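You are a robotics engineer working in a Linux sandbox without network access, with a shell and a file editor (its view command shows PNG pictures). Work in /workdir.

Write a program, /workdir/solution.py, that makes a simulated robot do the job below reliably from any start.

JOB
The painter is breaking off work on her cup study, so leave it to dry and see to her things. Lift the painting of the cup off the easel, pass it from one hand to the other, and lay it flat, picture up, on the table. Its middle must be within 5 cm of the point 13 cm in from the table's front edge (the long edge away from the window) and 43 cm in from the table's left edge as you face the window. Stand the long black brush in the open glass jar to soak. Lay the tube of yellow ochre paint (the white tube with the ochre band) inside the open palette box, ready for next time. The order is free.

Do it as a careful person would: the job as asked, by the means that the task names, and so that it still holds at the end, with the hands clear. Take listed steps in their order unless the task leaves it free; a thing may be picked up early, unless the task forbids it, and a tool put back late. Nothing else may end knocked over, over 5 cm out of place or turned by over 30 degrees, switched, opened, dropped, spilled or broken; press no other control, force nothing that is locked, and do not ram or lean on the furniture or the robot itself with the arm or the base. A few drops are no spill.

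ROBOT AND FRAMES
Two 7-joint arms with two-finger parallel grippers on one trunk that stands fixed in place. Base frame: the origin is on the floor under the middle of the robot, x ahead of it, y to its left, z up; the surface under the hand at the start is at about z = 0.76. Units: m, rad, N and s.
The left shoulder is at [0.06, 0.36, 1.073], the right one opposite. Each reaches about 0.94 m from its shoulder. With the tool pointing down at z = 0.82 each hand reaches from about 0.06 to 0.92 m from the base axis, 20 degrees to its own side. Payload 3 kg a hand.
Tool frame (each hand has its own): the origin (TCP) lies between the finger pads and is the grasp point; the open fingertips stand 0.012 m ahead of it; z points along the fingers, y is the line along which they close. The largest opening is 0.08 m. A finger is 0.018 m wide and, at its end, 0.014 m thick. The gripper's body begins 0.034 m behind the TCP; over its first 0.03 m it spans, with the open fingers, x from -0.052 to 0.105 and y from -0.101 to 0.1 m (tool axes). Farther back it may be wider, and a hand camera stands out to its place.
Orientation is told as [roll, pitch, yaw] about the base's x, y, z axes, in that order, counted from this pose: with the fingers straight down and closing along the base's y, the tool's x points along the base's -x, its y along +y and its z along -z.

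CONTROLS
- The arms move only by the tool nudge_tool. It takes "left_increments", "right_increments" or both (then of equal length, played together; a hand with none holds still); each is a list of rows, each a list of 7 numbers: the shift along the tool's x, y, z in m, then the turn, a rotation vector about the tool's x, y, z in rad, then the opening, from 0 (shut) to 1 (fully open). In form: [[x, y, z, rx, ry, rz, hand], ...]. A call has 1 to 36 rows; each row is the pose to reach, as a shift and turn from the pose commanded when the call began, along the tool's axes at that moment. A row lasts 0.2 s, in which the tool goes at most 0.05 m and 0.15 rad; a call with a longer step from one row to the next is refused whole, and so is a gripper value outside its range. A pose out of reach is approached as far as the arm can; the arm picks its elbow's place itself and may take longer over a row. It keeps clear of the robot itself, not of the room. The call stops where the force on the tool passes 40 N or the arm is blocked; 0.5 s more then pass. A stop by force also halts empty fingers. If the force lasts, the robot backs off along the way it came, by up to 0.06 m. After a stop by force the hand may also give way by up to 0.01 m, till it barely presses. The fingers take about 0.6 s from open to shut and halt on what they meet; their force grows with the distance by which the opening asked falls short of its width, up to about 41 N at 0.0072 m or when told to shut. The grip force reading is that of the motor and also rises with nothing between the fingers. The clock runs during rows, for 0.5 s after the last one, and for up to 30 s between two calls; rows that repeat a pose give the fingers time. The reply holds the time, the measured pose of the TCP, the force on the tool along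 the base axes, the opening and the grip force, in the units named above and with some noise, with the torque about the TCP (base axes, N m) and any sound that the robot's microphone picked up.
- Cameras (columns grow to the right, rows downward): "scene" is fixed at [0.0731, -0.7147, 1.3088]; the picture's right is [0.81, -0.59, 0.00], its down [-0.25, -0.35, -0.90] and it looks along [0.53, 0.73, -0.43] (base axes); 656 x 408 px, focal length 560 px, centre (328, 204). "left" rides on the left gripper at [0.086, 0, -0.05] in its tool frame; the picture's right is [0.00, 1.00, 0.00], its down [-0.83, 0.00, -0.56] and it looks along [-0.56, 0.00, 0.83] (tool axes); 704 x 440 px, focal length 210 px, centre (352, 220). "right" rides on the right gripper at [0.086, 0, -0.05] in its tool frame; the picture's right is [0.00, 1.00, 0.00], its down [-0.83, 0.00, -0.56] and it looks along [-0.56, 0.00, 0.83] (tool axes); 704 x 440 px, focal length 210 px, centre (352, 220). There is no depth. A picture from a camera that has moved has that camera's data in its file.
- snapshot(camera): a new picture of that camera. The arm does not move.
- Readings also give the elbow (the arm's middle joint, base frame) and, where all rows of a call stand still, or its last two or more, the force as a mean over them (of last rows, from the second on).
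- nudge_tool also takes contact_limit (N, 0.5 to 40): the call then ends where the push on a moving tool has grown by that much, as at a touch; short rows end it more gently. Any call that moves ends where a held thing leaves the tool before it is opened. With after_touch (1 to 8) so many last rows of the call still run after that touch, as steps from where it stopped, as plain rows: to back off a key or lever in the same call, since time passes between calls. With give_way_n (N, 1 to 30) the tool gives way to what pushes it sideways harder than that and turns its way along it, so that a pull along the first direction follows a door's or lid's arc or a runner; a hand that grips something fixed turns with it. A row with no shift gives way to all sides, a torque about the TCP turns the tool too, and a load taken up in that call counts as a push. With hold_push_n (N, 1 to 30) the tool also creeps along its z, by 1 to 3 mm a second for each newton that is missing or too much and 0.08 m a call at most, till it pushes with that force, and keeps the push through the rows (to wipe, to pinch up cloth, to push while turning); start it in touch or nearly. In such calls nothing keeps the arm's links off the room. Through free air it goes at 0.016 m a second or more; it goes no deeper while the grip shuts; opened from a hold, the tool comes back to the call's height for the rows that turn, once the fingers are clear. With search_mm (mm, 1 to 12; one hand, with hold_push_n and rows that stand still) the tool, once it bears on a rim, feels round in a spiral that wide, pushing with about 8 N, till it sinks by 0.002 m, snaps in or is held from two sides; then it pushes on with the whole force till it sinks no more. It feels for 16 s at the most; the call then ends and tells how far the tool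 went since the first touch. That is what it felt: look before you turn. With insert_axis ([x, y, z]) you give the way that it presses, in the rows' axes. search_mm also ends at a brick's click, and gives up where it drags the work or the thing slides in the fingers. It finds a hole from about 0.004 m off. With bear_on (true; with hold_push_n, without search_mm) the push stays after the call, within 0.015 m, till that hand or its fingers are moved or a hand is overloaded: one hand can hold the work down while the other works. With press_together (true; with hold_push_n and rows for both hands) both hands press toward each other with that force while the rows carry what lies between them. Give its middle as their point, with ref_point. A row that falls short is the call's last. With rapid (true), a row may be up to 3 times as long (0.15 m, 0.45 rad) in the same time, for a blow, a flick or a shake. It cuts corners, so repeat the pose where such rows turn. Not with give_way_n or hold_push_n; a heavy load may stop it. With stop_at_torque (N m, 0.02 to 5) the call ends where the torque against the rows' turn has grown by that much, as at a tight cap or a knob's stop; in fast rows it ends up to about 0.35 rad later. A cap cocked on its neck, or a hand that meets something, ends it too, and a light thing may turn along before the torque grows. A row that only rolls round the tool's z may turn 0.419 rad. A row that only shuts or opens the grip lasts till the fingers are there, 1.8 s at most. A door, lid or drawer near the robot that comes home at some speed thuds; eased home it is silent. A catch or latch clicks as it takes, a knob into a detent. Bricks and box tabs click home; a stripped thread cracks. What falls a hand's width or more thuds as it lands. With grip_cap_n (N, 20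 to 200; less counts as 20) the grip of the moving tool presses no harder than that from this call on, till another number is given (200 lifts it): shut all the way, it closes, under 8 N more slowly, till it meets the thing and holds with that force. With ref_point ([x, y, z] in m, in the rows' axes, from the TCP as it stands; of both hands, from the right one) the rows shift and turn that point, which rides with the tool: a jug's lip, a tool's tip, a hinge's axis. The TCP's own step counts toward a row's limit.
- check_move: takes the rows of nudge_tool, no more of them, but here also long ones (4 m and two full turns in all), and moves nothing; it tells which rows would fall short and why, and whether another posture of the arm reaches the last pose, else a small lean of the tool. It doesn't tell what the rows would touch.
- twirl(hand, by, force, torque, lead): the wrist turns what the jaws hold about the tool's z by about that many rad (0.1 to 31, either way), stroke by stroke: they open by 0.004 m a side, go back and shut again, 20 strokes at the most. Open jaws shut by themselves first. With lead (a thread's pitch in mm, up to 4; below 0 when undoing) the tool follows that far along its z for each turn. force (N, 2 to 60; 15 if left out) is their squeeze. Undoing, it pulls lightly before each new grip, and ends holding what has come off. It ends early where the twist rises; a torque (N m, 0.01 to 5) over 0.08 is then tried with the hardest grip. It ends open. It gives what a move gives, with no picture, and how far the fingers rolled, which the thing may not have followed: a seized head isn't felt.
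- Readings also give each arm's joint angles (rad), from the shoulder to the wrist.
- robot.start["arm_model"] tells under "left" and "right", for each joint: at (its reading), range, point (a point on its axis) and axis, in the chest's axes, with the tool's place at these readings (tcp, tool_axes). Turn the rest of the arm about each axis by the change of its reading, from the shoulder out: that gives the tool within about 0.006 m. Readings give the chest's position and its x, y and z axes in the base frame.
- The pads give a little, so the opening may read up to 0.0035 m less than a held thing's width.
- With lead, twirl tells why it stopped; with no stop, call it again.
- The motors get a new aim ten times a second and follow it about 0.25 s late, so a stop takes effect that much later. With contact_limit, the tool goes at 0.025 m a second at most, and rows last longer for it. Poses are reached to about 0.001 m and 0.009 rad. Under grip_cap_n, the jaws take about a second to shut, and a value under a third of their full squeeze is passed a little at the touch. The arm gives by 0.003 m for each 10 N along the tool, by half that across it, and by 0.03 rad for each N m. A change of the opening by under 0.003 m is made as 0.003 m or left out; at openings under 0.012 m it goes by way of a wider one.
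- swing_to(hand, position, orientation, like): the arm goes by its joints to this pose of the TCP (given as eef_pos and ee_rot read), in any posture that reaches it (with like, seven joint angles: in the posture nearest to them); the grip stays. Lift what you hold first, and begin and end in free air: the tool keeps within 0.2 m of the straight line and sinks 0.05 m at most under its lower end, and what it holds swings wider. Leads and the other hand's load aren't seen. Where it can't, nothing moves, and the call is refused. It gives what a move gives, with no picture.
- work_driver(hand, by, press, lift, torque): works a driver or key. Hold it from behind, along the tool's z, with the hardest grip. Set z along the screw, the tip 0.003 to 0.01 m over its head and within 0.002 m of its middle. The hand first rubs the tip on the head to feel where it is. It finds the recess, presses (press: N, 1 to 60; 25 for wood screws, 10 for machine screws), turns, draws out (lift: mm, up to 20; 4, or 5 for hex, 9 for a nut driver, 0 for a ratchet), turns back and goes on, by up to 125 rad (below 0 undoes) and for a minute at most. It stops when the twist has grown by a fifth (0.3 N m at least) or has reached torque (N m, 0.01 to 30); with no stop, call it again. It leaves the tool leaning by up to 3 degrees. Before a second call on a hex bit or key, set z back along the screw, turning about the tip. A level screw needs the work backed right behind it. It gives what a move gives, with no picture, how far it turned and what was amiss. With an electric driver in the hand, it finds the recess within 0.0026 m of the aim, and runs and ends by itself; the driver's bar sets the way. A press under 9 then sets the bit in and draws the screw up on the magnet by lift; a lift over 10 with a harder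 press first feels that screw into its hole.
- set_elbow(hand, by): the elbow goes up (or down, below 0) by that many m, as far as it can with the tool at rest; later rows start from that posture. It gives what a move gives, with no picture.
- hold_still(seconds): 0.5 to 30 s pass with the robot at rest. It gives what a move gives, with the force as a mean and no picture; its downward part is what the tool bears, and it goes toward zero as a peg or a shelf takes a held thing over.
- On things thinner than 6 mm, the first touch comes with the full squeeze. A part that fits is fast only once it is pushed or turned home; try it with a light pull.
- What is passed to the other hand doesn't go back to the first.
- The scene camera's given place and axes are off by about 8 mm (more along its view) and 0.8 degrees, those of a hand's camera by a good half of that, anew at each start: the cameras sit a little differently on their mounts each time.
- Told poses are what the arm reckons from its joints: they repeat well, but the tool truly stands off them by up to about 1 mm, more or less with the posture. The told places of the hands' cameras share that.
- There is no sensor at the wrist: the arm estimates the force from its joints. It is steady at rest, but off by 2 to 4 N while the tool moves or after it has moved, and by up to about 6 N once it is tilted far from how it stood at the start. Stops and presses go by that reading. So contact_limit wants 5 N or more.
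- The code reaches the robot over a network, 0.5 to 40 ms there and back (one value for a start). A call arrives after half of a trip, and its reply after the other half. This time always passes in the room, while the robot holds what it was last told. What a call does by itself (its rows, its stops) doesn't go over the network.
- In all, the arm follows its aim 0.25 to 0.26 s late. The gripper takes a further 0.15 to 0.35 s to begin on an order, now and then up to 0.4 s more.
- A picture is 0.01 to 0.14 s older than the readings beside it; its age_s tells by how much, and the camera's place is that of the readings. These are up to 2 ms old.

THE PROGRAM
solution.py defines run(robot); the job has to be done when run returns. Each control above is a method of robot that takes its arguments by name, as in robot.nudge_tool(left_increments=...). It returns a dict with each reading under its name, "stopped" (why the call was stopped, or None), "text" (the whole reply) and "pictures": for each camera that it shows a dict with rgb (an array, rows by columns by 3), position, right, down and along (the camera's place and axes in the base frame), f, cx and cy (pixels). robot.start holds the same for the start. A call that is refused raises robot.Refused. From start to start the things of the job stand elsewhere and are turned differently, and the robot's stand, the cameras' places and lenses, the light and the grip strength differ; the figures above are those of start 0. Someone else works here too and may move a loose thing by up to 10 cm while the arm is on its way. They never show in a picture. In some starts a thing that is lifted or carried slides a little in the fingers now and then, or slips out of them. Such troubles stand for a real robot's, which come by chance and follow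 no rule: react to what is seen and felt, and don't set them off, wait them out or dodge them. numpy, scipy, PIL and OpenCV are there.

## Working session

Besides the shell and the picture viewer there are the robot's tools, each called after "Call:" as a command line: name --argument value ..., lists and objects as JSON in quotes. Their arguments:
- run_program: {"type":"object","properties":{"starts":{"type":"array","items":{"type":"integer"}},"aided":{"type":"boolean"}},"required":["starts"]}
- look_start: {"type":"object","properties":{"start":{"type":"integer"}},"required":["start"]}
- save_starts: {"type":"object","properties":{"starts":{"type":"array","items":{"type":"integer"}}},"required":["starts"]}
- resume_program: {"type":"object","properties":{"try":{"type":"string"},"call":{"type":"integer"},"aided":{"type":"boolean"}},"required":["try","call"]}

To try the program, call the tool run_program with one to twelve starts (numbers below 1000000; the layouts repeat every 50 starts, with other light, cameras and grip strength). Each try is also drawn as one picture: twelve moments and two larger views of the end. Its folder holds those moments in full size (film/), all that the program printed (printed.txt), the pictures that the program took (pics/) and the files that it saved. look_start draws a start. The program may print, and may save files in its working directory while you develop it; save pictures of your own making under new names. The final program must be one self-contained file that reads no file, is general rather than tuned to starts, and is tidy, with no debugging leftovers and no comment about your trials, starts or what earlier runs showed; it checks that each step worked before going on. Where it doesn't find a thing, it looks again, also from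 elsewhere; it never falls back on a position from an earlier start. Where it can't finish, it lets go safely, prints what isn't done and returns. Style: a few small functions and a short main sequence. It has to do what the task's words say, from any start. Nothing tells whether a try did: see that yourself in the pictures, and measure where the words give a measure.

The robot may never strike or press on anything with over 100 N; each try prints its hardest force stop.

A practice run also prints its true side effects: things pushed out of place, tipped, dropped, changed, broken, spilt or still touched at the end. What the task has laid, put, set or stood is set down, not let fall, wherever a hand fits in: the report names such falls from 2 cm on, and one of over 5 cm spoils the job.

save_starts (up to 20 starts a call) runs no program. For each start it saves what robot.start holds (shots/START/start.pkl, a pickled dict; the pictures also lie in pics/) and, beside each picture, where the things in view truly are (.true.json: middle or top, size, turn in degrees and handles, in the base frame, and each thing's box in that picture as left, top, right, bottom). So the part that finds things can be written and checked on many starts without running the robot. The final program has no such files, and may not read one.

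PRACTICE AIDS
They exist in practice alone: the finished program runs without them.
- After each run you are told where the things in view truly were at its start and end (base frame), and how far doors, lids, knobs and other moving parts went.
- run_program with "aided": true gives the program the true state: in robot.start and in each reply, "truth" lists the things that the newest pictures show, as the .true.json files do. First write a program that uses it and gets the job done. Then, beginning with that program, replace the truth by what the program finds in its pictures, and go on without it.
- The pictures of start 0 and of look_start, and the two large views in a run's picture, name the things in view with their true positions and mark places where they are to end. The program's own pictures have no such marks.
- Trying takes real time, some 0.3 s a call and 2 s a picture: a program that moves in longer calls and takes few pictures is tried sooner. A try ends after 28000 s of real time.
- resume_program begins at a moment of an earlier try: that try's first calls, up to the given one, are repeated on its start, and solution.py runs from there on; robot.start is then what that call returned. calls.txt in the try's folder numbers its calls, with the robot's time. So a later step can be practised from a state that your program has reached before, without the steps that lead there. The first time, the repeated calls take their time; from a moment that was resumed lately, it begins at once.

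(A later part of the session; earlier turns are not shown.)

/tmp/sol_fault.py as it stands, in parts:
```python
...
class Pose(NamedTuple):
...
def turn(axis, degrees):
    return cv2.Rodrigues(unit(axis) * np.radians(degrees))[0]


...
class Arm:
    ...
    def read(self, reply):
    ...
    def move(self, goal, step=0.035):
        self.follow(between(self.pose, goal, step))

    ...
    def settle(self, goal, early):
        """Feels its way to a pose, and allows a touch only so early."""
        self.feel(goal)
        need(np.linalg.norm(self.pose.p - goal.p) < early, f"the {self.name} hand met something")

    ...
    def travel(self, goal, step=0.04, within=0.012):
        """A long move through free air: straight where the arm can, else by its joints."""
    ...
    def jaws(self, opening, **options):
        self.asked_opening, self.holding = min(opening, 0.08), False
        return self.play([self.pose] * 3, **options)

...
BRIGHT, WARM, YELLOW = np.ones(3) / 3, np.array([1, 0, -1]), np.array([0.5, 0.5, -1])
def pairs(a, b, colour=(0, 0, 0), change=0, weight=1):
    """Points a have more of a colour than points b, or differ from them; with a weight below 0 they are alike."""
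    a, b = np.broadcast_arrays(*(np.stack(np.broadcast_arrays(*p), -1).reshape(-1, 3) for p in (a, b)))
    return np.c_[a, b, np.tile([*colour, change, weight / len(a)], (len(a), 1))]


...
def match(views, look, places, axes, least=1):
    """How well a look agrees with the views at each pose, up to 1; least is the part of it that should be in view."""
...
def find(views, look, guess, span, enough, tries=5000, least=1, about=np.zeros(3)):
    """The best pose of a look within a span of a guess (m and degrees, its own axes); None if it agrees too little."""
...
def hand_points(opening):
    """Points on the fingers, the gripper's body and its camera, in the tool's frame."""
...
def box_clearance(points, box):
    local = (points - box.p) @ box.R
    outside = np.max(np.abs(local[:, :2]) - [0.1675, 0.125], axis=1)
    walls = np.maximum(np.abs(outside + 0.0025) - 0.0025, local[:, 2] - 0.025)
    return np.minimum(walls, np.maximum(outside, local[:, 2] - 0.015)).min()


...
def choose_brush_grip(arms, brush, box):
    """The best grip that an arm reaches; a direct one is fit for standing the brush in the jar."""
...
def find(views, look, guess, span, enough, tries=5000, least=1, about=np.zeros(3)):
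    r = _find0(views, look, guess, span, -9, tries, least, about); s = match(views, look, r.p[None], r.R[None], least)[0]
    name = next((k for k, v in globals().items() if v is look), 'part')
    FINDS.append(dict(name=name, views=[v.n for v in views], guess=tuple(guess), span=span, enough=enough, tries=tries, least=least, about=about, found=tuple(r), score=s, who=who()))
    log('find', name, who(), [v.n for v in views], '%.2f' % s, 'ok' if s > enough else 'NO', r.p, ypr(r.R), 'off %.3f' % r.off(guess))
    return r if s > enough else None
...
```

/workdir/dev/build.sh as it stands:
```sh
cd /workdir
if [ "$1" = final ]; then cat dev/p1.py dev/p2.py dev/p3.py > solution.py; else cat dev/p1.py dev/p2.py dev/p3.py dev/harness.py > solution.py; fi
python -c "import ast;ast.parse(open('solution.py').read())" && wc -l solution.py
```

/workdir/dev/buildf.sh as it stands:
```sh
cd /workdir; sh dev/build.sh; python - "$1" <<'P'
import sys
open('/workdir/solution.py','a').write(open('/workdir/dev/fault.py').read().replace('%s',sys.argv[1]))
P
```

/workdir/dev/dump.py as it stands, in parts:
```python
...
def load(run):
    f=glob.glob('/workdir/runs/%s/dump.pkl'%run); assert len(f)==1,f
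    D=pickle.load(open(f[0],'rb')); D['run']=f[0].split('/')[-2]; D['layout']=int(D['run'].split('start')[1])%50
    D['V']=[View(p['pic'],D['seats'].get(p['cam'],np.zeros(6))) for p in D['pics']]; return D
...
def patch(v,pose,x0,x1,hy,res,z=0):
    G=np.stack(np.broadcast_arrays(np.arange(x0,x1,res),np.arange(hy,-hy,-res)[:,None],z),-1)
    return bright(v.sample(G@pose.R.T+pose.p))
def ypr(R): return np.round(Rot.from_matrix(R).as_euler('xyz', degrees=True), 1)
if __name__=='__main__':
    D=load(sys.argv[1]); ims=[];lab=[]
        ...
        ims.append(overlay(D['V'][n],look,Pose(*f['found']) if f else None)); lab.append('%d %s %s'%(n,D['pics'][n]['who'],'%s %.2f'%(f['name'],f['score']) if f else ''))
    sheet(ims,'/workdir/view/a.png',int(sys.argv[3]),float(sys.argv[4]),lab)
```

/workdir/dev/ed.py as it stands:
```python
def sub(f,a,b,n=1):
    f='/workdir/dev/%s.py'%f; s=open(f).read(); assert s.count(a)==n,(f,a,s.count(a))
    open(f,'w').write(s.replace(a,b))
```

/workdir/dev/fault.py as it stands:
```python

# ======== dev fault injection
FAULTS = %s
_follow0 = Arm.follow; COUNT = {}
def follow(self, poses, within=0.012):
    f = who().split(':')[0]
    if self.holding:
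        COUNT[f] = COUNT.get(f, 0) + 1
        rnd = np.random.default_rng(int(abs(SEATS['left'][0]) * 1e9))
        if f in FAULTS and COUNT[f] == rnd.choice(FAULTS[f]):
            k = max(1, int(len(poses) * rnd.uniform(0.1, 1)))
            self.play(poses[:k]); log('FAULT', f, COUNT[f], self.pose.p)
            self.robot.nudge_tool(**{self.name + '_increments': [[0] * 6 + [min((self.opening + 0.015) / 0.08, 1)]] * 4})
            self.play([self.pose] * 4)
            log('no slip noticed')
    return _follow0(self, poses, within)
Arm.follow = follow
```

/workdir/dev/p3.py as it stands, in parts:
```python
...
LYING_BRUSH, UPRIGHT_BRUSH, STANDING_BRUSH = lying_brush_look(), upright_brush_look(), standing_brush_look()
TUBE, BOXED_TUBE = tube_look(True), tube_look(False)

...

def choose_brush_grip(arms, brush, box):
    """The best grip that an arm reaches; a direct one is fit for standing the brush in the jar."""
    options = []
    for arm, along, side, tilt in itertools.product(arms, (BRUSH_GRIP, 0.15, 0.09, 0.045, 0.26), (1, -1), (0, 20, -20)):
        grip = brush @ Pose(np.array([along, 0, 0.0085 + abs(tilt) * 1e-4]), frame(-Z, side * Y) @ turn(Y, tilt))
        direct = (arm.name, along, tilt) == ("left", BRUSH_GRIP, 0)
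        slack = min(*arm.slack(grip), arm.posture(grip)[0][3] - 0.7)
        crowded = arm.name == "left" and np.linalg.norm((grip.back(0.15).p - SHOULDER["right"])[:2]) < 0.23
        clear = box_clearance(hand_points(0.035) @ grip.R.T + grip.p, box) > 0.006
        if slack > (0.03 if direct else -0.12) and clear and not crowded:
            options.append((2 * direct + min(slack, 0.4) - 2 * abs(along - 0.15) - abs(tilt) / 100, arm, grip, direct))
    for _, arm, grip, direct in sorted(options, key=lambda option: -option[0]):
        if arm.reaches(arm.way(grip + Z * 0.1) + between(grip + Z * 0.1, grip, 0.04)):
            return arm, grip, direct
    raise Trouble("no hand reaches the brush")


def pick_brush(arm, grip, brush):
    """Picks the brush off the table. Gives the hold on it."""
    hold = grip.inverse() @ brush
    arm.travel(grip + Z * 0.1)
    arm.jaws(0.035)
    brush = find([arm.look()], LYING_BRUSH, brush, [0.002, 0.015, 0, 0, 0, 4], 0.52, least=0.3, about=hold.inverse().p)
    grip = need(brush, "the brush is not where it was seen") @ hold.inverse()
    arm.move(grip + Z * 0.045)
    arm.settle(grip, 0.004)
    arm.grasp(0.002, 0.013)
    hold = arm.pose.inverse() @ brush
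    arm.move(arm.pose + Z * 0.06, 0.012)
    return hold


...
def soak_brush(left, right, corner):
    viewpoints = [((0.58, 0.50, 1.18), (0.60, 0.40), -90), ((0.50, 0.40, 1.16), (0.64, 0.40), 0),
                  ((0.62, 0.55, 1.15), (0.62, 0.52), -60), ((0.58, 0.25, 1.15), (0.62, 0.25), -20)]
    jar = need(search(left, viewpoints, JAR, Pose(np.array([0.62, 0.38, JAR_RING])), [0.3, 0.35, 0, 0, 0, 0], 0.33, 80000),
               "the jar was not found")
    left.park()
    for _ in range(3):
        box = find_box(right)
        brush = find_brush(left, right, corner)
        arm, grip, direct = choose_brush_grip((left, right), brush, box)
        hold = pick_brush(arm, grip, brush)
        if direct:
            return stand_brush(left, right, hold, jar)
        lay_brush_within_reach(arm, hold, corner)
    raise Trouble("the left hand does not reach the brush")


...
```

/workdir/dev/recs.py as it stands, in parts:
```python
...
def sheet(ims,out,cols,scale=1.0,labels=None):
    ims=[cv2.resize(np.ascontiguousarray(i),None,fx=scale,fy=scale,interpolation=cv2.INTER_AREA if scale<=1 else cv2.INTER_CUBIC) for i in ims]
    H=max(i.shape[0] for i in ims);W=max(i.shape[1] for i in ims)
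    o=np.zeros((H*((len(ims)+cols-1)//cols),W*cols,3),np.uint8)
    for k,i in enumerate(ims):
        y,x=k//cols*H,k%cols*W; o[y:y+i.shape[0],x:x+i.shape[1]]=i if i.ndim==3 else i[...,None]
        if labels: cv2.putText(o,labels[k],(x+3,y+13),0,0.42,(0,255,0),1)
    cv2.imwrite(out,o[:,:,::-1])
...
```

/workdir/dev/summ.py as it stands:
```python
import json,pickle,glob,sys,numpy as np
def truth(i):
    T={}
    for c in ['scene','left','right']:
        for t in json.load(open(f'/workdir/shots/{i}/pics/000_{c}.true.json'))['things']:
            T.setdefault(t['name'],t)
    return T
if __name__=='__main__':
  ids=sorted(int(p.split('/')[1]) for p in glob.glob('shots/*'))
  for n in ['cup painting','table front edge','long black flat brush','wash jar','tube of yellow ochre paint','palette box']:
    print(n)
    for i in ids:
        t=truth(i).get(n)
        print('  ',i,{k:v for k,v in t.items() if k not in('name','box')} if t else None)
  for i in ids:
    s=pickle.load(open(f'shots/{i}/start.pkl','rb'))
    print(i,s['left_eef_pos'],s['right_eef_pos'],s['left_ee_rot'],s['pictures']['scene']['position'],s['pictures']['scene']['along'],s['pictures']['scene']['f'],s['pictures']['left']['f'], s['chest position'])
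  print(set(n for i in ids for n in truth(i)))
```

Call:
run_program --starts '[2926,2978,3030,3081]'

```text
start 2926: the program ran to its end; ended at 522 s after 371 calls; force stops 1, the hardest at 54 N; side effects: none; picture: runs/028_start2926/film.png
truly, at the start (base frame, m): cup painting middle [0.768, 0.072, 0.86], turned -74.0 degrees; table front edge top [0.38, -0.2, 0.76], turned -90.0 degrees; long black flat brush middle [0.424, -0.21, 0.764], turned -92.0 degrees; wash jar top [0.53, 0.373, 0.764], turned 74.0 degrees; tube of yellow ochre paint middle [0.85, -0.327, 0.767], turned -90.0 degrees; palette top [0.644, -0.263, 0.764], turned -91.0 degrees; eraser middle [0.535, 0.25, 0.766], turned -80.0 degrees; brush wash jar middle [0.53, 0.373, 0.806], turned 74.0 degrees; black paint rag middle [0.642, 0.057, 0.766], its own corners [[0.547, 0.184, 0.761], [0.58, -0.051, 0.762], [0.745, -0.055, 0.761], [0.705, 0.145, 0.77]], 71% lying open; palette box middle [0.644, -0.263, 0.777], turned -91.0 degrees; remote number zero key middle [0.555, -0.071, 0.78], slid to -0.0 (shut 0.0, open 0.001); table easel middle [0.774, 0.075, 0.842], turned -74.0 degrees; blob of yellow ochre paint middle [0.706, -0.325, 0.773], slid to -0.0 (shut 0.0, open 0.002); blob of brown paint middle [0.659, -0.127, 0.773], slid to -0.0 (shut 0.0, open 0.002); blob of crimson paint middle [0.717, -0.234, 0.772], slid to -0.0 (shut 0.0, open 0.002); television remote middle [0.619, -0.071, 0.77], turned -90.0 degrees
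truly, at the end (base frame, m): cup painting middle [0.383, 0.198, 0.762], turned -90.0 degrees; table front edge top [0.38, -0.2, 0.76], turned -90.0 degrees; long black flat brush middle [0.559, 0.339, 0.897], turned 130.0 degrees; wash jar top [0.53, 0.373, 0.764], turned 74.0 degrees; tube of yellow ochre paint middle [0.612, -0.289, 0.777], turned -88.0 degrees; palette top [0.644, -0.263, 0.764], turned -91.0 degrees; varnish spray button middle [0.535, 0.585, 0.917], slid to -0.0 (shut 0.0, open 0.003); can of picture varnish middle [0.535, 0.585, 0.834], turned -91.0 degrees; brush wash jar middle [0.53, 0.373, 0.806], turned 74.0 degrees; eraser middle [0.535, 0.25, 0.766], turned -80.0 degrees; work lamp head middle [0.746, -0.653, 1.246], turned to -35.0 degrees (shut -35.0, open 0.0); blank canvas panel middle [0.675, 0.44, 0.762], turned -88.0 degrees
truly, parts that move: remote number zero key slides from 0 (shut) to 1 (open) mm: -0 at the start, -0 to -0 on the way, -0 at the end; blob of yellow ochre paint slides from 0 (shut) to 2 (open) mm: -0 at the start, -0 to -0 on the way, -0 at the end; blob of brown paint slides from 0 (shut) to 2 (open) mm: -0 at the start, -0 to -0 on the way, -0 at the end; blob of crimson paint slides from 0 (shut) to 2 (open) mm: -0 at the start, -0 to -0 on the way, -0 at the end; blob of orange paint slides from 0 (shut) to 2 (open) mm: -0 at the start, -0 to -0 on the way, -0 at the end; varnish spray button slides from 0 (shut) to 3 (open) mm: -0 at the start, -0 to -0 on the way, -0 at the end; blob of yellow paint slides from 0 (shut) to 2 (open) mm: -0 at the start, -0 to -0 on the way, -0 at the end; work lamp head turns from -35 (shut) to 0 (open) degrees: -35 at the start, -35 to -35 on the way, -35 at the end
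T soak_brush it slipped from the left hand
T soak_brush the left hand stopped short
T stow_tube it slipped from the right hand

start 2978: the program ran to its end; ended at 526 s after 380 calls; force stops 0; side effects: flat brush was dropped, not set down; picture: runs/028_start2978/film.png
truly, at the start (base frame, m): cup painting middle [0.768, 0.172, 0.86], turned -74.0 degrees; table front edge top [0.38, -0.1, 0.76], turned -90.0 degrees; long black flat brush middle [0.413, -0.228, 0.764], turned -65.0 degrees; wash jar top [0.514, 0.492, 0.764], turned 111.0 degrees; tube of yellow ochre paint middle [0.85, -0.227, 0.767], turned -90.0 degrees; palette top [0.686, -0.2, 0.764], turned 91.0 degrees; blob of orange paint middle [0.606, -0.259, 0.776], slid to -0.0 (shut 0.0, open 0.002); blob of white paint middle [0.597, -0.225, 0.775], slid to -0.0 (shut 0.0, open 0.002); blob of crimson paint middle [0.614, -0.232, 0.772], slid to -0.0 (shut 0.0, open 0.002); blob of violet paint middle [0.597, -0.302, 0.774], slid to -0.0 (shut 0.0, open 0.002); blob of blue paint middle [0.627, -0.337, 0.774], slid to -0.0 (shut 0.0, open 0.002); eraser middle [0.535, 0.35, 0.766], turned -80.0 degrees; palette box middle [0.686, -0.2, 0.778], turned 91.0 degrees; blob of yellow ochre paint middle [0.622, -0.14, 0.774], slid to -0.0 (shut 0.0, open 0.002); blob of brown paint middle [0.677, -0.336, 0.773], slid to -0.0 (shut 0.0, open 0.002); black paint rag middle [0.642, 0.157, 0.766], its own corners [[0.547, 0.284, 0.761], [0.58, 0.049, 0.762], [0.745, 0.045, 0.761], [0.705, 0.245, 0.77]], 71% lying open
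truly, at the end (base frame, m): cup painting middle [0.382, 0.3, 0.762], turned -89.0 degrees; table front edge top [0.38, -0.1, 0.76], turned -90.0 degrees; long black flat brush middle [0.52, 0.63, 0.765], turned 130.0 degrees; wash jar top [0.514, 0.492, 0.764], turned 111.0 degrees; tube of yellow ochre paint middle [0.764, -0.19, 0.777], turned -92.0 degrees; palette top [0.686, -0.2, 0.764], turned 91.0 degrees; brush wash jar middle [0.514, 0.492, 0.806], turned 111.0 degrees; eraser middle [0.535, 0.35, 0.766], turned -80.0 degrees; can of picture varnish middle [0.535, 0.685, 0.834], turned -90.0 degrees; tube box lid middle [0.634, -0.75, 0.805], turned to -0.0 degrees (shut 0.0, open 105.0); blank canvas panel middle [0.675, 0.54, 0.762], turned -88.0 degrees
truly, parts that move: blob of orange paint slides from 0 (shut) to 2 (open) mm: -0 at the start, -0 to -0 on the way, -0 at the end; blob of white paint slides from 0 (shut) to 2 (open) mm: -0 at the start, -0 to -0 on the way, -0 at the end; blob of crimson paint slides from 0 (shut) to 2 (open) mm: -0 at the start, -0 to -0 on the way, -0 at the end; blob of violet paint slides from 0 (shut) to 2 (open) mm: -0 at the start, -0 to -0 on the way, -0 at the end; blob of blue paint slides from 0 (shut) to 2 (open) mm: -0 at the start, -0 to -0 on the way, -0 at the end; blob of yellow ochre paint slides from 0 (shut) to 2 (open) mm: -0 at the start, -0 to -0 on the way, -0 at the end; blob of brown paint slides from 0 (shut) to 2 (open) mm: -0 at the start, -0 to -0 on the way, -0 at the end; blob of yellow paint slides from 0 (shut) to 2 (open) mm: -0 at the start, -0 to -0 on the way, -0 at the end
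T soak_brush it slipped from the left hand
T soak_brush the left hand met something
T soak_brush the left hand met something
Not done: standing the brush in the jar (the left hand met something)
T stow_tube it slipped from the right hand
T stow_tube the tube was not found
T stow_tube the tube was not found
Not done: laying the tube in the palette box (the tube was not found)

start 3030: the program ran to its end; ended at 427 s after 304 calls; force stops 0; side effects: none; picture: runs/028_start3030/film.png
truly, at the start (base frame, m): cup painting middle [0.768, 0.173, 0.86], turned -74.0 degrees; table front edge top [0.38, -0.1, 0.76], turned -90.0 degrees; long black flat brush middle [0.35, -0.27, 0.764], turned 133.0 degrees; wash jar top [0.614, 0.347, 0.764], turned -158.0 degrees; tube of yellow ochre paint middle [0.85, -0.227, 0.767], turned -90.0 degrees; palette top [0.617, -0.208, 0.764], turned 91.0 degrees; brush wash jar middle [0.614, 0.347, 0.806], turned -158.0 degrees; eraser middle [0.535, 0.35, 0.766], turned -80.0 degrees; blob of white paint middle [0.527, -0.232, 0.775], slid to -0.0 (shut 0.0, open 0.002); blob of orange paint middle [0.537, -0.266, 0.776], slid to -0.0 (shut 0.0, open 0.002); blob of crimson paint middle [0.545, -0.239, 0.772], slid to -0.0 (shut 0.0, open 0.002); blob of violet paint middle [0.527, -0.309, 0.774], slid to -0.0 (shut 0.0, open 0.002); black paint rag middle [0.642, 0.157, 0.766], its own corners [[0.547, 0.284, 0.761], [0.58, 0.049, 0.762], [0.745, 0.045, 0.761], [0.705, 0.246, 0.77]], 71% lying open; blob of yellow ochre paint middle [0.554, -0.147, 0.773], slid to -0.0 (shut 0.0, open 0.002); blob of blue paint middle [0.557, -0.345, 0.774], slid to -0.0 (shut 0.0, open 0.002); palette box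 middle [0.617, -0.208, 0.777], turned 91.0 degrees
truly, at the end (base frame, m): cup painting middle [0.381, 0.3, 0.762], turned -91.0 degrees; table front edge top [0.38, -0.1, 0.76], turned -90.0 degrees; long black flat brush middle [0.644, 0.315, 0.897], turned 130.0 degrees; wash jar top [0.614, 0.347, 0.764], turned -158.0 degrees; tube of yellow ochre paint middle [0.652, -0.182, 0.777], turned -91.0 degrees; palette top [0.617, -0.208, 0.764], turned 91.0 degrees; eraser middle [0.535, 0.35, 0.766], turned -80.0 degrees; brush wash jar middle [0.614, 0.347, 0.806], turned -158.0 degrees; can of picture varnish middle [0.535, 0.685, 0.834], turned -90.0 degrees; work lamp head middle [0.746, -0.553, 1.246], turned to -35.0 degrees (shut -35.0, open 0.0); tube box lid middle [0.635, -0.75, 0.805], turned to -0.0 degrees (shut 0.0, open 105.0); blank canvas panel middle [0.675, 0.54, 0.762], turned -88.0 degrees
truly, parts that move: blob of white paint slides from 0 (shut) to 2 (open) mm: -0 at the start, -0 to -0 on the way, -0 at the end; blob of orange paint slides from 0 (shut) to 2 (open) mm: -0 at the start, -0 to -0 on the way, -0 at the end; blob of crimson paint slides from 0 (shut) to 2 (open) mm: -0 at the start, -0 to -0 on the way, -0 at the end; blob of violet paint slides from 0 (shut) to 2 (open) mm: -0 at the start, -0 to -0 on the way, -0 at the end; blob of yellow ochre paint slides from 0 (shut) to 2 (open) mm: -0 at the start, -0 to -0 on the way, -0 at the end; blob of blue paint slides from 0 (shut) to 2 (open) mm: -0 at the start, -0 to -0 on the way, -0 at the end; blob of brown paint slides from 0 (shut) to 2 (open) mm: -0 at the start, -0 to -0 on the way, -0 at the end; blob of yellow paint slides from 0 (shut) to 2 (open) mm: -0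 at the start, -0 to -0 on the way, -0 at the end
T soak_brush it slipped from the left hand
T stow_tube it slipped from the right hand

start 3081: the program ran to its end; ended at 458 s after 339 calls; force stops 0; side effects: none; picture: runs/028_start3081/film.png
truly, at the start (base frame, m): cup painting middle [0.768, 0.172, 0.86], turned -74.0 degrees; table front edge top [0.38, -0.1, 0.76], turned -90.0 degrees; long black flat brush middle [0.437, -0.067, 0.764], turned 69.0 degrees; wash jar top [0.693, 0.364, 0.764], turned -79.0 degrees; tube of yellow ochre paint middle [0.85, -0.227, 0.767], turned -90.0 degrees; palette top [0.645, -0.163, 0.764], turned -91.0 degrees; blob of yellow ochre paint middle [0.706, -0.225, 0.773], slid to -0.0 (shut 0.0, open 0.002); eraser middle [0.535, 0.35, 0.766], turned -80.0 degrees; blob of yellow paint middle [0.713, -0.286, 0.773], slid to -0.0 (shut 0.0, open 0.002); palette box middle [0.645, -0.163, 0.777], turned -91.0 degrees; blob of white paint middle [0.735, -0.142, 0.775], slid to -0.0 (shut 0.0, open 0.002); blob of crimson paint middle [0.717, -0.134, 0.772], slid to -0.0 (shut 0.0, open 0.002); blob of orange paint middle [0.726, -0.107, 0.776], slid to -0.0 (shut 0.0, open 0.002); brush wash jar middle [0.693, 0.364, 0.806], turned -79.0 degrees; black paint rag middle [0.642, 0.157, 0.766], its own corners [[0.547, 0.284, 0.761], [0.58, 0.049, 0.762], [0.745, 0.045, 0.761], [0.705, 0.245, 0.77]], 71% lying open; blob of violet paint middle [0.738, -0.065, 0.774], slid to -0.0 (shut 0.0, open 0.002)
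truly, at the end (base frame, m): cup painting middle [0.384, 0.299, 0.762], turned -89.0 degrees; table front edge top [0.38, -0.1, 0.76], turned -90.0 degrees; long black flat brush middle [0.721, 0.329, 0.897], turned 128.0 degrees; wash jar top [0.693, 0.364, 0.764], turned -79.0 degrees; tube of yellow ochre paint middle [0.681, -0.193, 0.777], turned -93.0 degrees; palette top [0.645, -0.163, 0.764], turned -91.0 degrees; eraser middle [0.535, 0.35, 0.766], turned -80.0 degrees; brush wash jar middle [0.693, 0.364, 0.806], turned -79.0 degrees; tube box lid middle [0.634, -0.75, 0.805], turned to -0.0 degrees (shut 0.0, open 105.0); blank canvas panel middle [0.675, 0.54, 0.762], turned -88.0 degrees
truly, parts that move: blob of yellow ochre paint slides from 0 (shut) to 2 (open) mm: -0 at the start, -0 to -0 on the way, -0 at the end; blob of yellow paint slides from 0 (shut) to 2 (open) mm: -0 at the start, -0 to -0 on the way, -0 at the end; blob of white paint slides from 0 (shut) to 2 (open) mm: -0 at the start, -0 to -0 on the way, -0 at the end; blob of crimson paint slides from 0 (shut) to 2 (open) mm: -0 at the start, -0 to -0 on the way, -0 at the end; blob of orange paint slides from 0 (shut) to 2 (open) mm: -0 at the start, -0 to -0 on the way, -0 at the end; blob of violet paint slides from 0 (shut) to 2 (open) mm: -0 at the start, -0 to -0 on the way, -0 at the end; blob of brown paint slides from 0 (shut) to 2 (open) mm: -0 at the start, -0 to -0 on the way, -0 at the end; belly of the yellow ochre paint tube turns from 0 (shut) to 4 (open) degrees: 0 at the start, 0 to 0 on the way, 0 at the end
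T soak_brush it slipped from the left hand
T stow_tube it slipped from the right hand
T stow_tube the tube was not found
T stow_tube the tube was not found
Not done: laying the tube in the palette box (the tube was not found)
```

```bash
cd /workdir; for s in 2926 2978; do echo == $s; sed -n '/FAULT stand/,/== stow/p' runs/028_start$s/log.txt | cut -c1-165; done; grep -h -A1 FAULT runs/028*/log.txt | grep FAULT
```

```text
== 2926
 221.5 FAULT stand_brush 2 [0.496 0.478 1.156]
 221.5 TROUBLE it slipped from the left hand
 231.3 == soak_brush
 240.1 find JAR soak_brush:694 [25, 26] 0.65 ok [0.529 0.373 0.837] [0. 0. 0.] off 0.092
 250.9 find BOX find_box:563 [27, 28] 0.71 ok [ 0.647 -0.263  0.77 ] [  0.    0.  -91.1] off 0.208
 258.0 find LYING_BRUSH find_brush:597 [29, 30] 0.58 NO [ 0.71  -0.509  0.765] [  0.    0.  176.3] off 0.815
 265.6 find LYING_BRUSH find_brush:597 [30, 31] 0.57 NO [ 0.709 -0.509  0.765] [  0.    0.  176.2] off 0.815
 274.8 find LYING_BRUSH find_brush:597 [31, 32] 0.50 NO [ 0.523 -0.46   0.765] [ 0.   0.  90.6] off 0.478
 286.2 find LYING_BRUSH find_brush:597 [33, 34] 0.76 ok [0.478 0.396 0.765] [ 0.   0.  92.1] off 0.388
 295.9   STOP left pick_brush:624 stopped in row 14 (left hand): the force on the tool passed its limit  [0.471 0.605 0.912] o 0.0796
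 295.9 TROUBLE the left hand stopped short
 303.9 == soak_brush
 312.5 find JAR soak_brush:694 [35, 36] 0.63 ok [0.529 0.373 0.837] [0. 0. 0.] off 0.091
 321.9 find BOX find_box:563 [37, 38] 0.71 ok [ 0.647 -0.263  0.77 ] [  0.    0.  -91.1] off 0.207
 329.1 find LYING_BRUSH find_brush:597 [39, 40] 0.58 NO [ 0.715 -0.509  0.765] [  0.    0.  176.9] off 0.821
 336.1 find LYING_BRUSH find_brush:597 [40, 41] 0.57 NO [ 0.716 -0.508  0.765] [  0.   0. 177.] off 0.822
 345.5 find LYING_BRUSH find_brush:597 [41, 42] 0.49 NO [ 0.524 -0.461  0.765] [ 0.   0.  90.8] off 0.479
 356.7 find LYING_BRUSH find_brush:597 [43, 44] 0.74 ok [0.465 0.703 0.765] [  0.    0.  -87.6] off 0.662
 368.3 find LYING_BRUSH pick_brush:626 [45] 0.69 ok [0.47  0.702 0.765] [  0.    0.  -88.9] off 0.007
 372.0   feel l pick_brush:629 False [0.475 0.487 0.774] o 0.0354 q [ 0.02  0.37 -0.24  2.57  0.38  0.22 -2.13]
 373.7   grasp l pick_brush:630 None [0.475 0.487 0.774] o 0.0052 q [ 0.02  0.37 -0.23  2.57  0.39  0.21 -2.13]
 385.3 find JAR stand_brush:663 [46] 0.51 ok [0.53  0.374 0.837] [0. 0. 0.] off 0.001
 390.0 find JAR stand_brush:667 [47] 0.51 ok [0.531 0.374 0.837] [0. 0. 0.] off 0.000
 390.0 find UPRIGHT_BRUSH stand_brush:668 [47] 0.97 ok [0.531 0.374 0.926] [ -0.  -76.8 -48.3] off 0.005
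 393.0 find JAR stand_brush:667 [48] 0.52 ok [0.531 0.374 0.837] [0. 0. 0.] off 0.000
 393.0 find UPRIGHT_BRUSH stand_brush:668 [48] 0.96 ok [0.53  0.374 0.888] [ -0.8 -78.9 -47.6] off 0.003
 394.6   feel l stand_brush:675 False [0.554 0.347 1.104] o 0.0052 q [ 0.8  -0.53 -0.95  2.59  1.54  0.67 -2.32]
 396.9   feel l stand_brush:675 False [0.555 0.347 1.059] o 0.0052 q [ 0.89 -0.43 -1.08  2.6   1.64  0.76 -2.47]
 400.0   feel l stand_brush:675 False [0.561 0.34  0.994] o 0.0052 q [ 1.05 -0.16 -1.25  2.57  1.76  0.89 -2.55]
 401.7   STOP left stand_brush:675 stopped in row 4 (left hand): the force on the tool changed by as much [0.561 0.341 0.972] o 0.0052
 401.7   feel l stand_brush:675 True [0.561 0.341 0.972] o 0.0052 q [ 1.07  0.02 -1.29  2.58  1.85  1.06 -2.56]
 402.8 find JAR stand_brush:677 [49] 0.53 ok [0.531 0.374 0.837] [0. 0. 0.] off 0.001
 408.4 find STANDING_BRUSH stand_brush:687 [50] 0.91 ok [0.507 0.401 0.757] [ -0.  -60.3 -48.4] off 0.021
 417.8 == stow_tube
== 2978
 234.9 FAULT stand_brush 3 [0.535 0.479 1.147]
 234.9 TROUBLE it slipped from the left hand
 247.2 == soak_brush
 255.9 find JAR soak_brush:694 [26, 27] 0.69 ok [0.514 0.494 0.837] [0. 0. 0.] off 0.155
 266.3 find BOX find_box:563 [28, 29] 0.68 ok [ 0.688 -0.201  0.77 ] [ 0.   0.  91.4] off 0.260
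 274.9 find LYING_BRUSH find_brush:597 [30, 31] 0.62 NO [ 0.692 -0.408  0.765] [  0.    0.  172.1] off 0.789
 282.6 find LYING_BRUSH find_brush:597 [31, 32] 0.62 NO [ 0.695 -0.454  0.765] [  0.    0.  171.1] off 0.812
 291.8 find LYING_BRUSH find_brush:597 [32, 33] 0.57 NO [ 0.709 -0.447  0.765] [  0.    0.  175.6] off 0.828
 303.3 find LYING_BRUSH find_brush:597 [34, 35] 0.75 ok [0.426 0.748 0.765] [  0.    0.  -49.7] off 0.535
 314.1 find LYING_BRUSH pick_brush:626 [36] 0.72 ok [0.427 0.745 0.765] [  0.    0.  -50.1] off 0.003
 316.4   STOP left pick_brush:629 stopped in row 2 (left hand): the force on the tool changed by as much [0.565 0.581 0.819] o 0.0348
 316.4   feel l pick_brush:629 True [0.565 0.581 0.819] o 0.0348 q [-0.17  0.45 -0.23  2.21  0.22  0.51 -1.44]
 316.4 TROUBLE the left hand met something
 325.6 == soak_brush
 334.4 find JAR soak_brush:694 [37, 38] 0.71 ok [0.514 0.494 0.837] [0. 0. 0.] off 0.155
 345.5 find BOX find_box:563 [39, 40] 0.67 ok [ 0.688 -0.201  0.77 ] [ 0.   0.  91.3] off 0.260
 354.2 find LYING_BRUSH find_brush:597 [41, 42] 0.64 NO [ 0.611 -0.448  0.765] [  0.    0.  170.6] off 0.737
 362.2 find LYING_BRUSH find_brush:597 [42, 43] 0.63 NO [ 0.692 -0.453  0.765] [  0.    0.  171.3] off 0.809
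 371.7 find LYING_BRUSH find_brush:597 [43, 44] 0.58 NO [ 0.714 -0.443  0.765] [  0.    0.  179.7] off 0.838
 384.9 find LYING_BRUSH find_brush:597 [45, 46] 0.74 ok [0.426 0.748 0.765] [  0.    0.  -49.7] off 0.535
 396.5 find LYING_BRUSH pick_brush:626 [47] 0.69 ok [0.429 0.749 0.765] [  0.    0.  -50.8] off 0.005
 398.9   STOP left pick_brush:629 stopped in row 2 (left hand): the force on the tool changed by as much [0.565 0.581 0.819] o 0.0353
 398.9   feel l pick_brush:629 True [0.565 0.581 0.819] o 0.0353 q [-0.17  0.45 -0.23  2.2   0.21  0.51 -1.44]
 398.9 TROUBLE the left hand met something
 409.0 == stow_tube
 221.5 FAULT stand_brush 2 [0.496 0.478 1.156]
 447.4 FAULT stow_tube 1 [ 0.801 -0.341  0.833]
 234.9 FAULT stand_brush 3 [0.535 0.479 1.147]
 442.1 FAULT stow_tube 1 [ 0.762 -0.246  0.831]
 215.0 FAULT stand_brush 1 [ 0.391 -0.313  0.9  ]
 355.7 FAULT stow_tube 1 [ 0.795 -0.238  0.833]
 217.2 FAULT stand_brush 2 [0.449 0.133 1.073]
 375.5 FAULT stow_tube 1 [ 0.679 -0.222  0.831]
```

```bash
cd /workdir; cat > /tmp/u6.py <<'E'
exec(open('/workdir/dev/dump.py').read().split("if __name__")[0])
S=[]
for f in sorted(glob.glob('/workdir/runs/02[2-8]*/dump.pkl')):
    run=f.split('/')[-2]; D=load(run)
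    fs=[f for f in D['finds'] if f['name']=='BOXED_TUBE']
    fb=[f for f in D['finds'] if f['name']=='BOX' and len(f['views'])==2]
    if not fb: continue
    box=Pose(*fb[-1]['found']); empty=D['V'][fb[0]['views'][1]]
    if fs: S.append((run,box,D['V'][fs[0]['views'][0]],Pose(*fs[0]['found']),empty))
    elif run in('028_start2978','028_start3081'):
        p={'2978':(.764,-.19,-92),'3081':(.681,-.193,-93)}[run[-4:]]
        S.append((run,box,D['V'][fb[-1]['views'][1]],Pose(np.array([*p[:2],.776]),turn(Z,p[2])),empty))
for s in S: s[2].picture=s[4].picture=None
pickle.dump(S,open('/tmp/boxed.pkl','wb'))
ims=[patch(s[2],s[3],-.08,.08,.04,.0006,.008) for s in S[::2]+S[-3:]]
sheet(ims,'/workdir/view/a.png',5,1.0,[s[0][-4:] for s in S[::2]+S[-3:]]); print(len(S))
E
python /tmp/u6.py
```

```text
39
```

View /workdir/view/a.png

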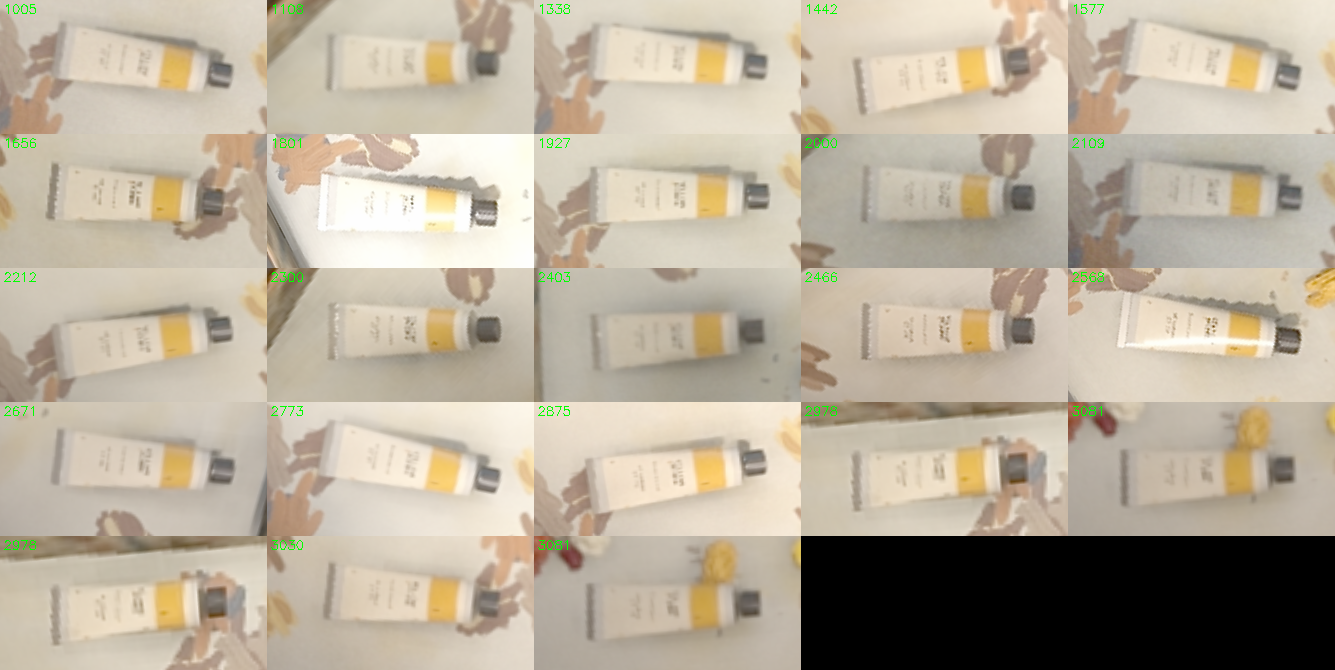

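```bash
cd /workdir; cat > /tmp/u7.py <<'E'
exec(open('/workdir/dev/dump.py').read().split("if __name__")[0])
from multiprocessing import Pool
S=pickle.load(open('/tmp/boxed.pkl','rb'))
def look(k):
    y=np.linspace(-.009,.009,5)
    rows=[pairs((a,y,.012),(b,y,.012),1.5*YELLOW,weight=2) for a,b in((.016,.007),(.026,.035))]
    rows+=[pairs((.052+dx,g,.005),(.052,0,.008),1.2*BRIGHT) for dx,g in((0,.016),(0,-.016),(.015,0),(-.016,0))]
    if k>=1: rows+=[pairs((.016,y,.012),(.026,y[::-1],.012),change=3,weight=-2)]
    if k>=2: rows+=[pairs((.052,0,.008),(.035,0,.012),WARM,weight=-2)]
    if k>=3: rows+=[pairs((.007,y,.012),(-.03,y,.008),change=2,weight=-2)]
    return np.vstack(rows)
def job(a):
    k,s=a; run,box,v,true,w=s; L=look(k); g=box+Z*.006
    a=find([v],L,g,[.13,.095,0,0,0,180],-9,60000); b=find([w],L,g,[.13,.095,0,0,0,180],-9,60000)
    return match([v],L,a.p[None],a.R[None])[0],np.linalg.norm(a.p-true.p),match([w],L,b.p[None],b.R[None])[0]
with Pool(2) as p:
    for k in range(4):
        r=np.array(p.map(job,[(k,s) for s in S])); print(k,'true',np.sort(r[:,0])[:5].round(2),np.median(r[:,0]).round(2),'wrong',(r[:,1]>.015).sum(),'false',np.sort(r[:,2])[-5:].round(2),np.median(r[:,2]).round(2),flush=True)
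E
OMP_NUM_THREADS=1 python /tmp/u7.py
```

```text
0 true [0.86 0.88 0.88 0.89 0.89] 0.92 wrong 2 false [0.89 0.89 0.89 0.9  0.9 ] 0.82
1 true [0.68 0.72 0.74 0.74 0.75] 0.82 wrong 6 false [0.74 0.74 0.75 0.75 0.78] 0.69
2 true [0.74 0.75 0.76 0.76 0.77] 0.84 wrong 7 false [0.8  0.8  0.82 0.82 0.85] 0.74
3 true [0.61 0.62 0.64 0.69 0.69] 0.76 wrong 4 false [0.73 0.74 0.77 0.78 0.82] 0.6
```

```bash
cd /workdir; cat > /tmp/e1.py <<'E'
exec(open('/workdir/dev/ed.py').read())
sub('p3','def choose_brush_grip(arms, brush, box):','def choose_brush_grip(arms, brush, box, jar):')
sub('p3','''        clear = box_clearance(hand_points(0.035) @ grip.R.T + grip.p, box) > 0.006
''','''        hand = hand_points(0.035) @ grip.R.T + grip.p
        clear = box_clearance(hand, box) > 0.006 and np.linalg.norm((hand - jar.p)[:, :2], axis=1).min() > 0.05
''')
sub('p3','choose_brush_grip((left, right), brush, box)','choose_brush_grip((left, right), brush, box, jar)')
sub('p3','''    arm.travel(grip + Z * 0.1)
    arm.jaws(0.035)
''','''    arm.jaws(0.035)
    arm.travel(grip + Z * 0.1)
''')
sub('p3','''    arm.move(grip + Z * 0.045)
    arm.settle(grip, 0.004)
''','''    arm.settle(grip + Z * 0.045, 0.004)
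    arm.settle(grip, 0.004)
''')
E
python /tmp/e1.py; sh dev/buildf.sh "{'lift_painting':[1,2,9,9],'pass_painting':[1,9],'lay_painting':[1,2]}"
```

```text
881 solution.py
```

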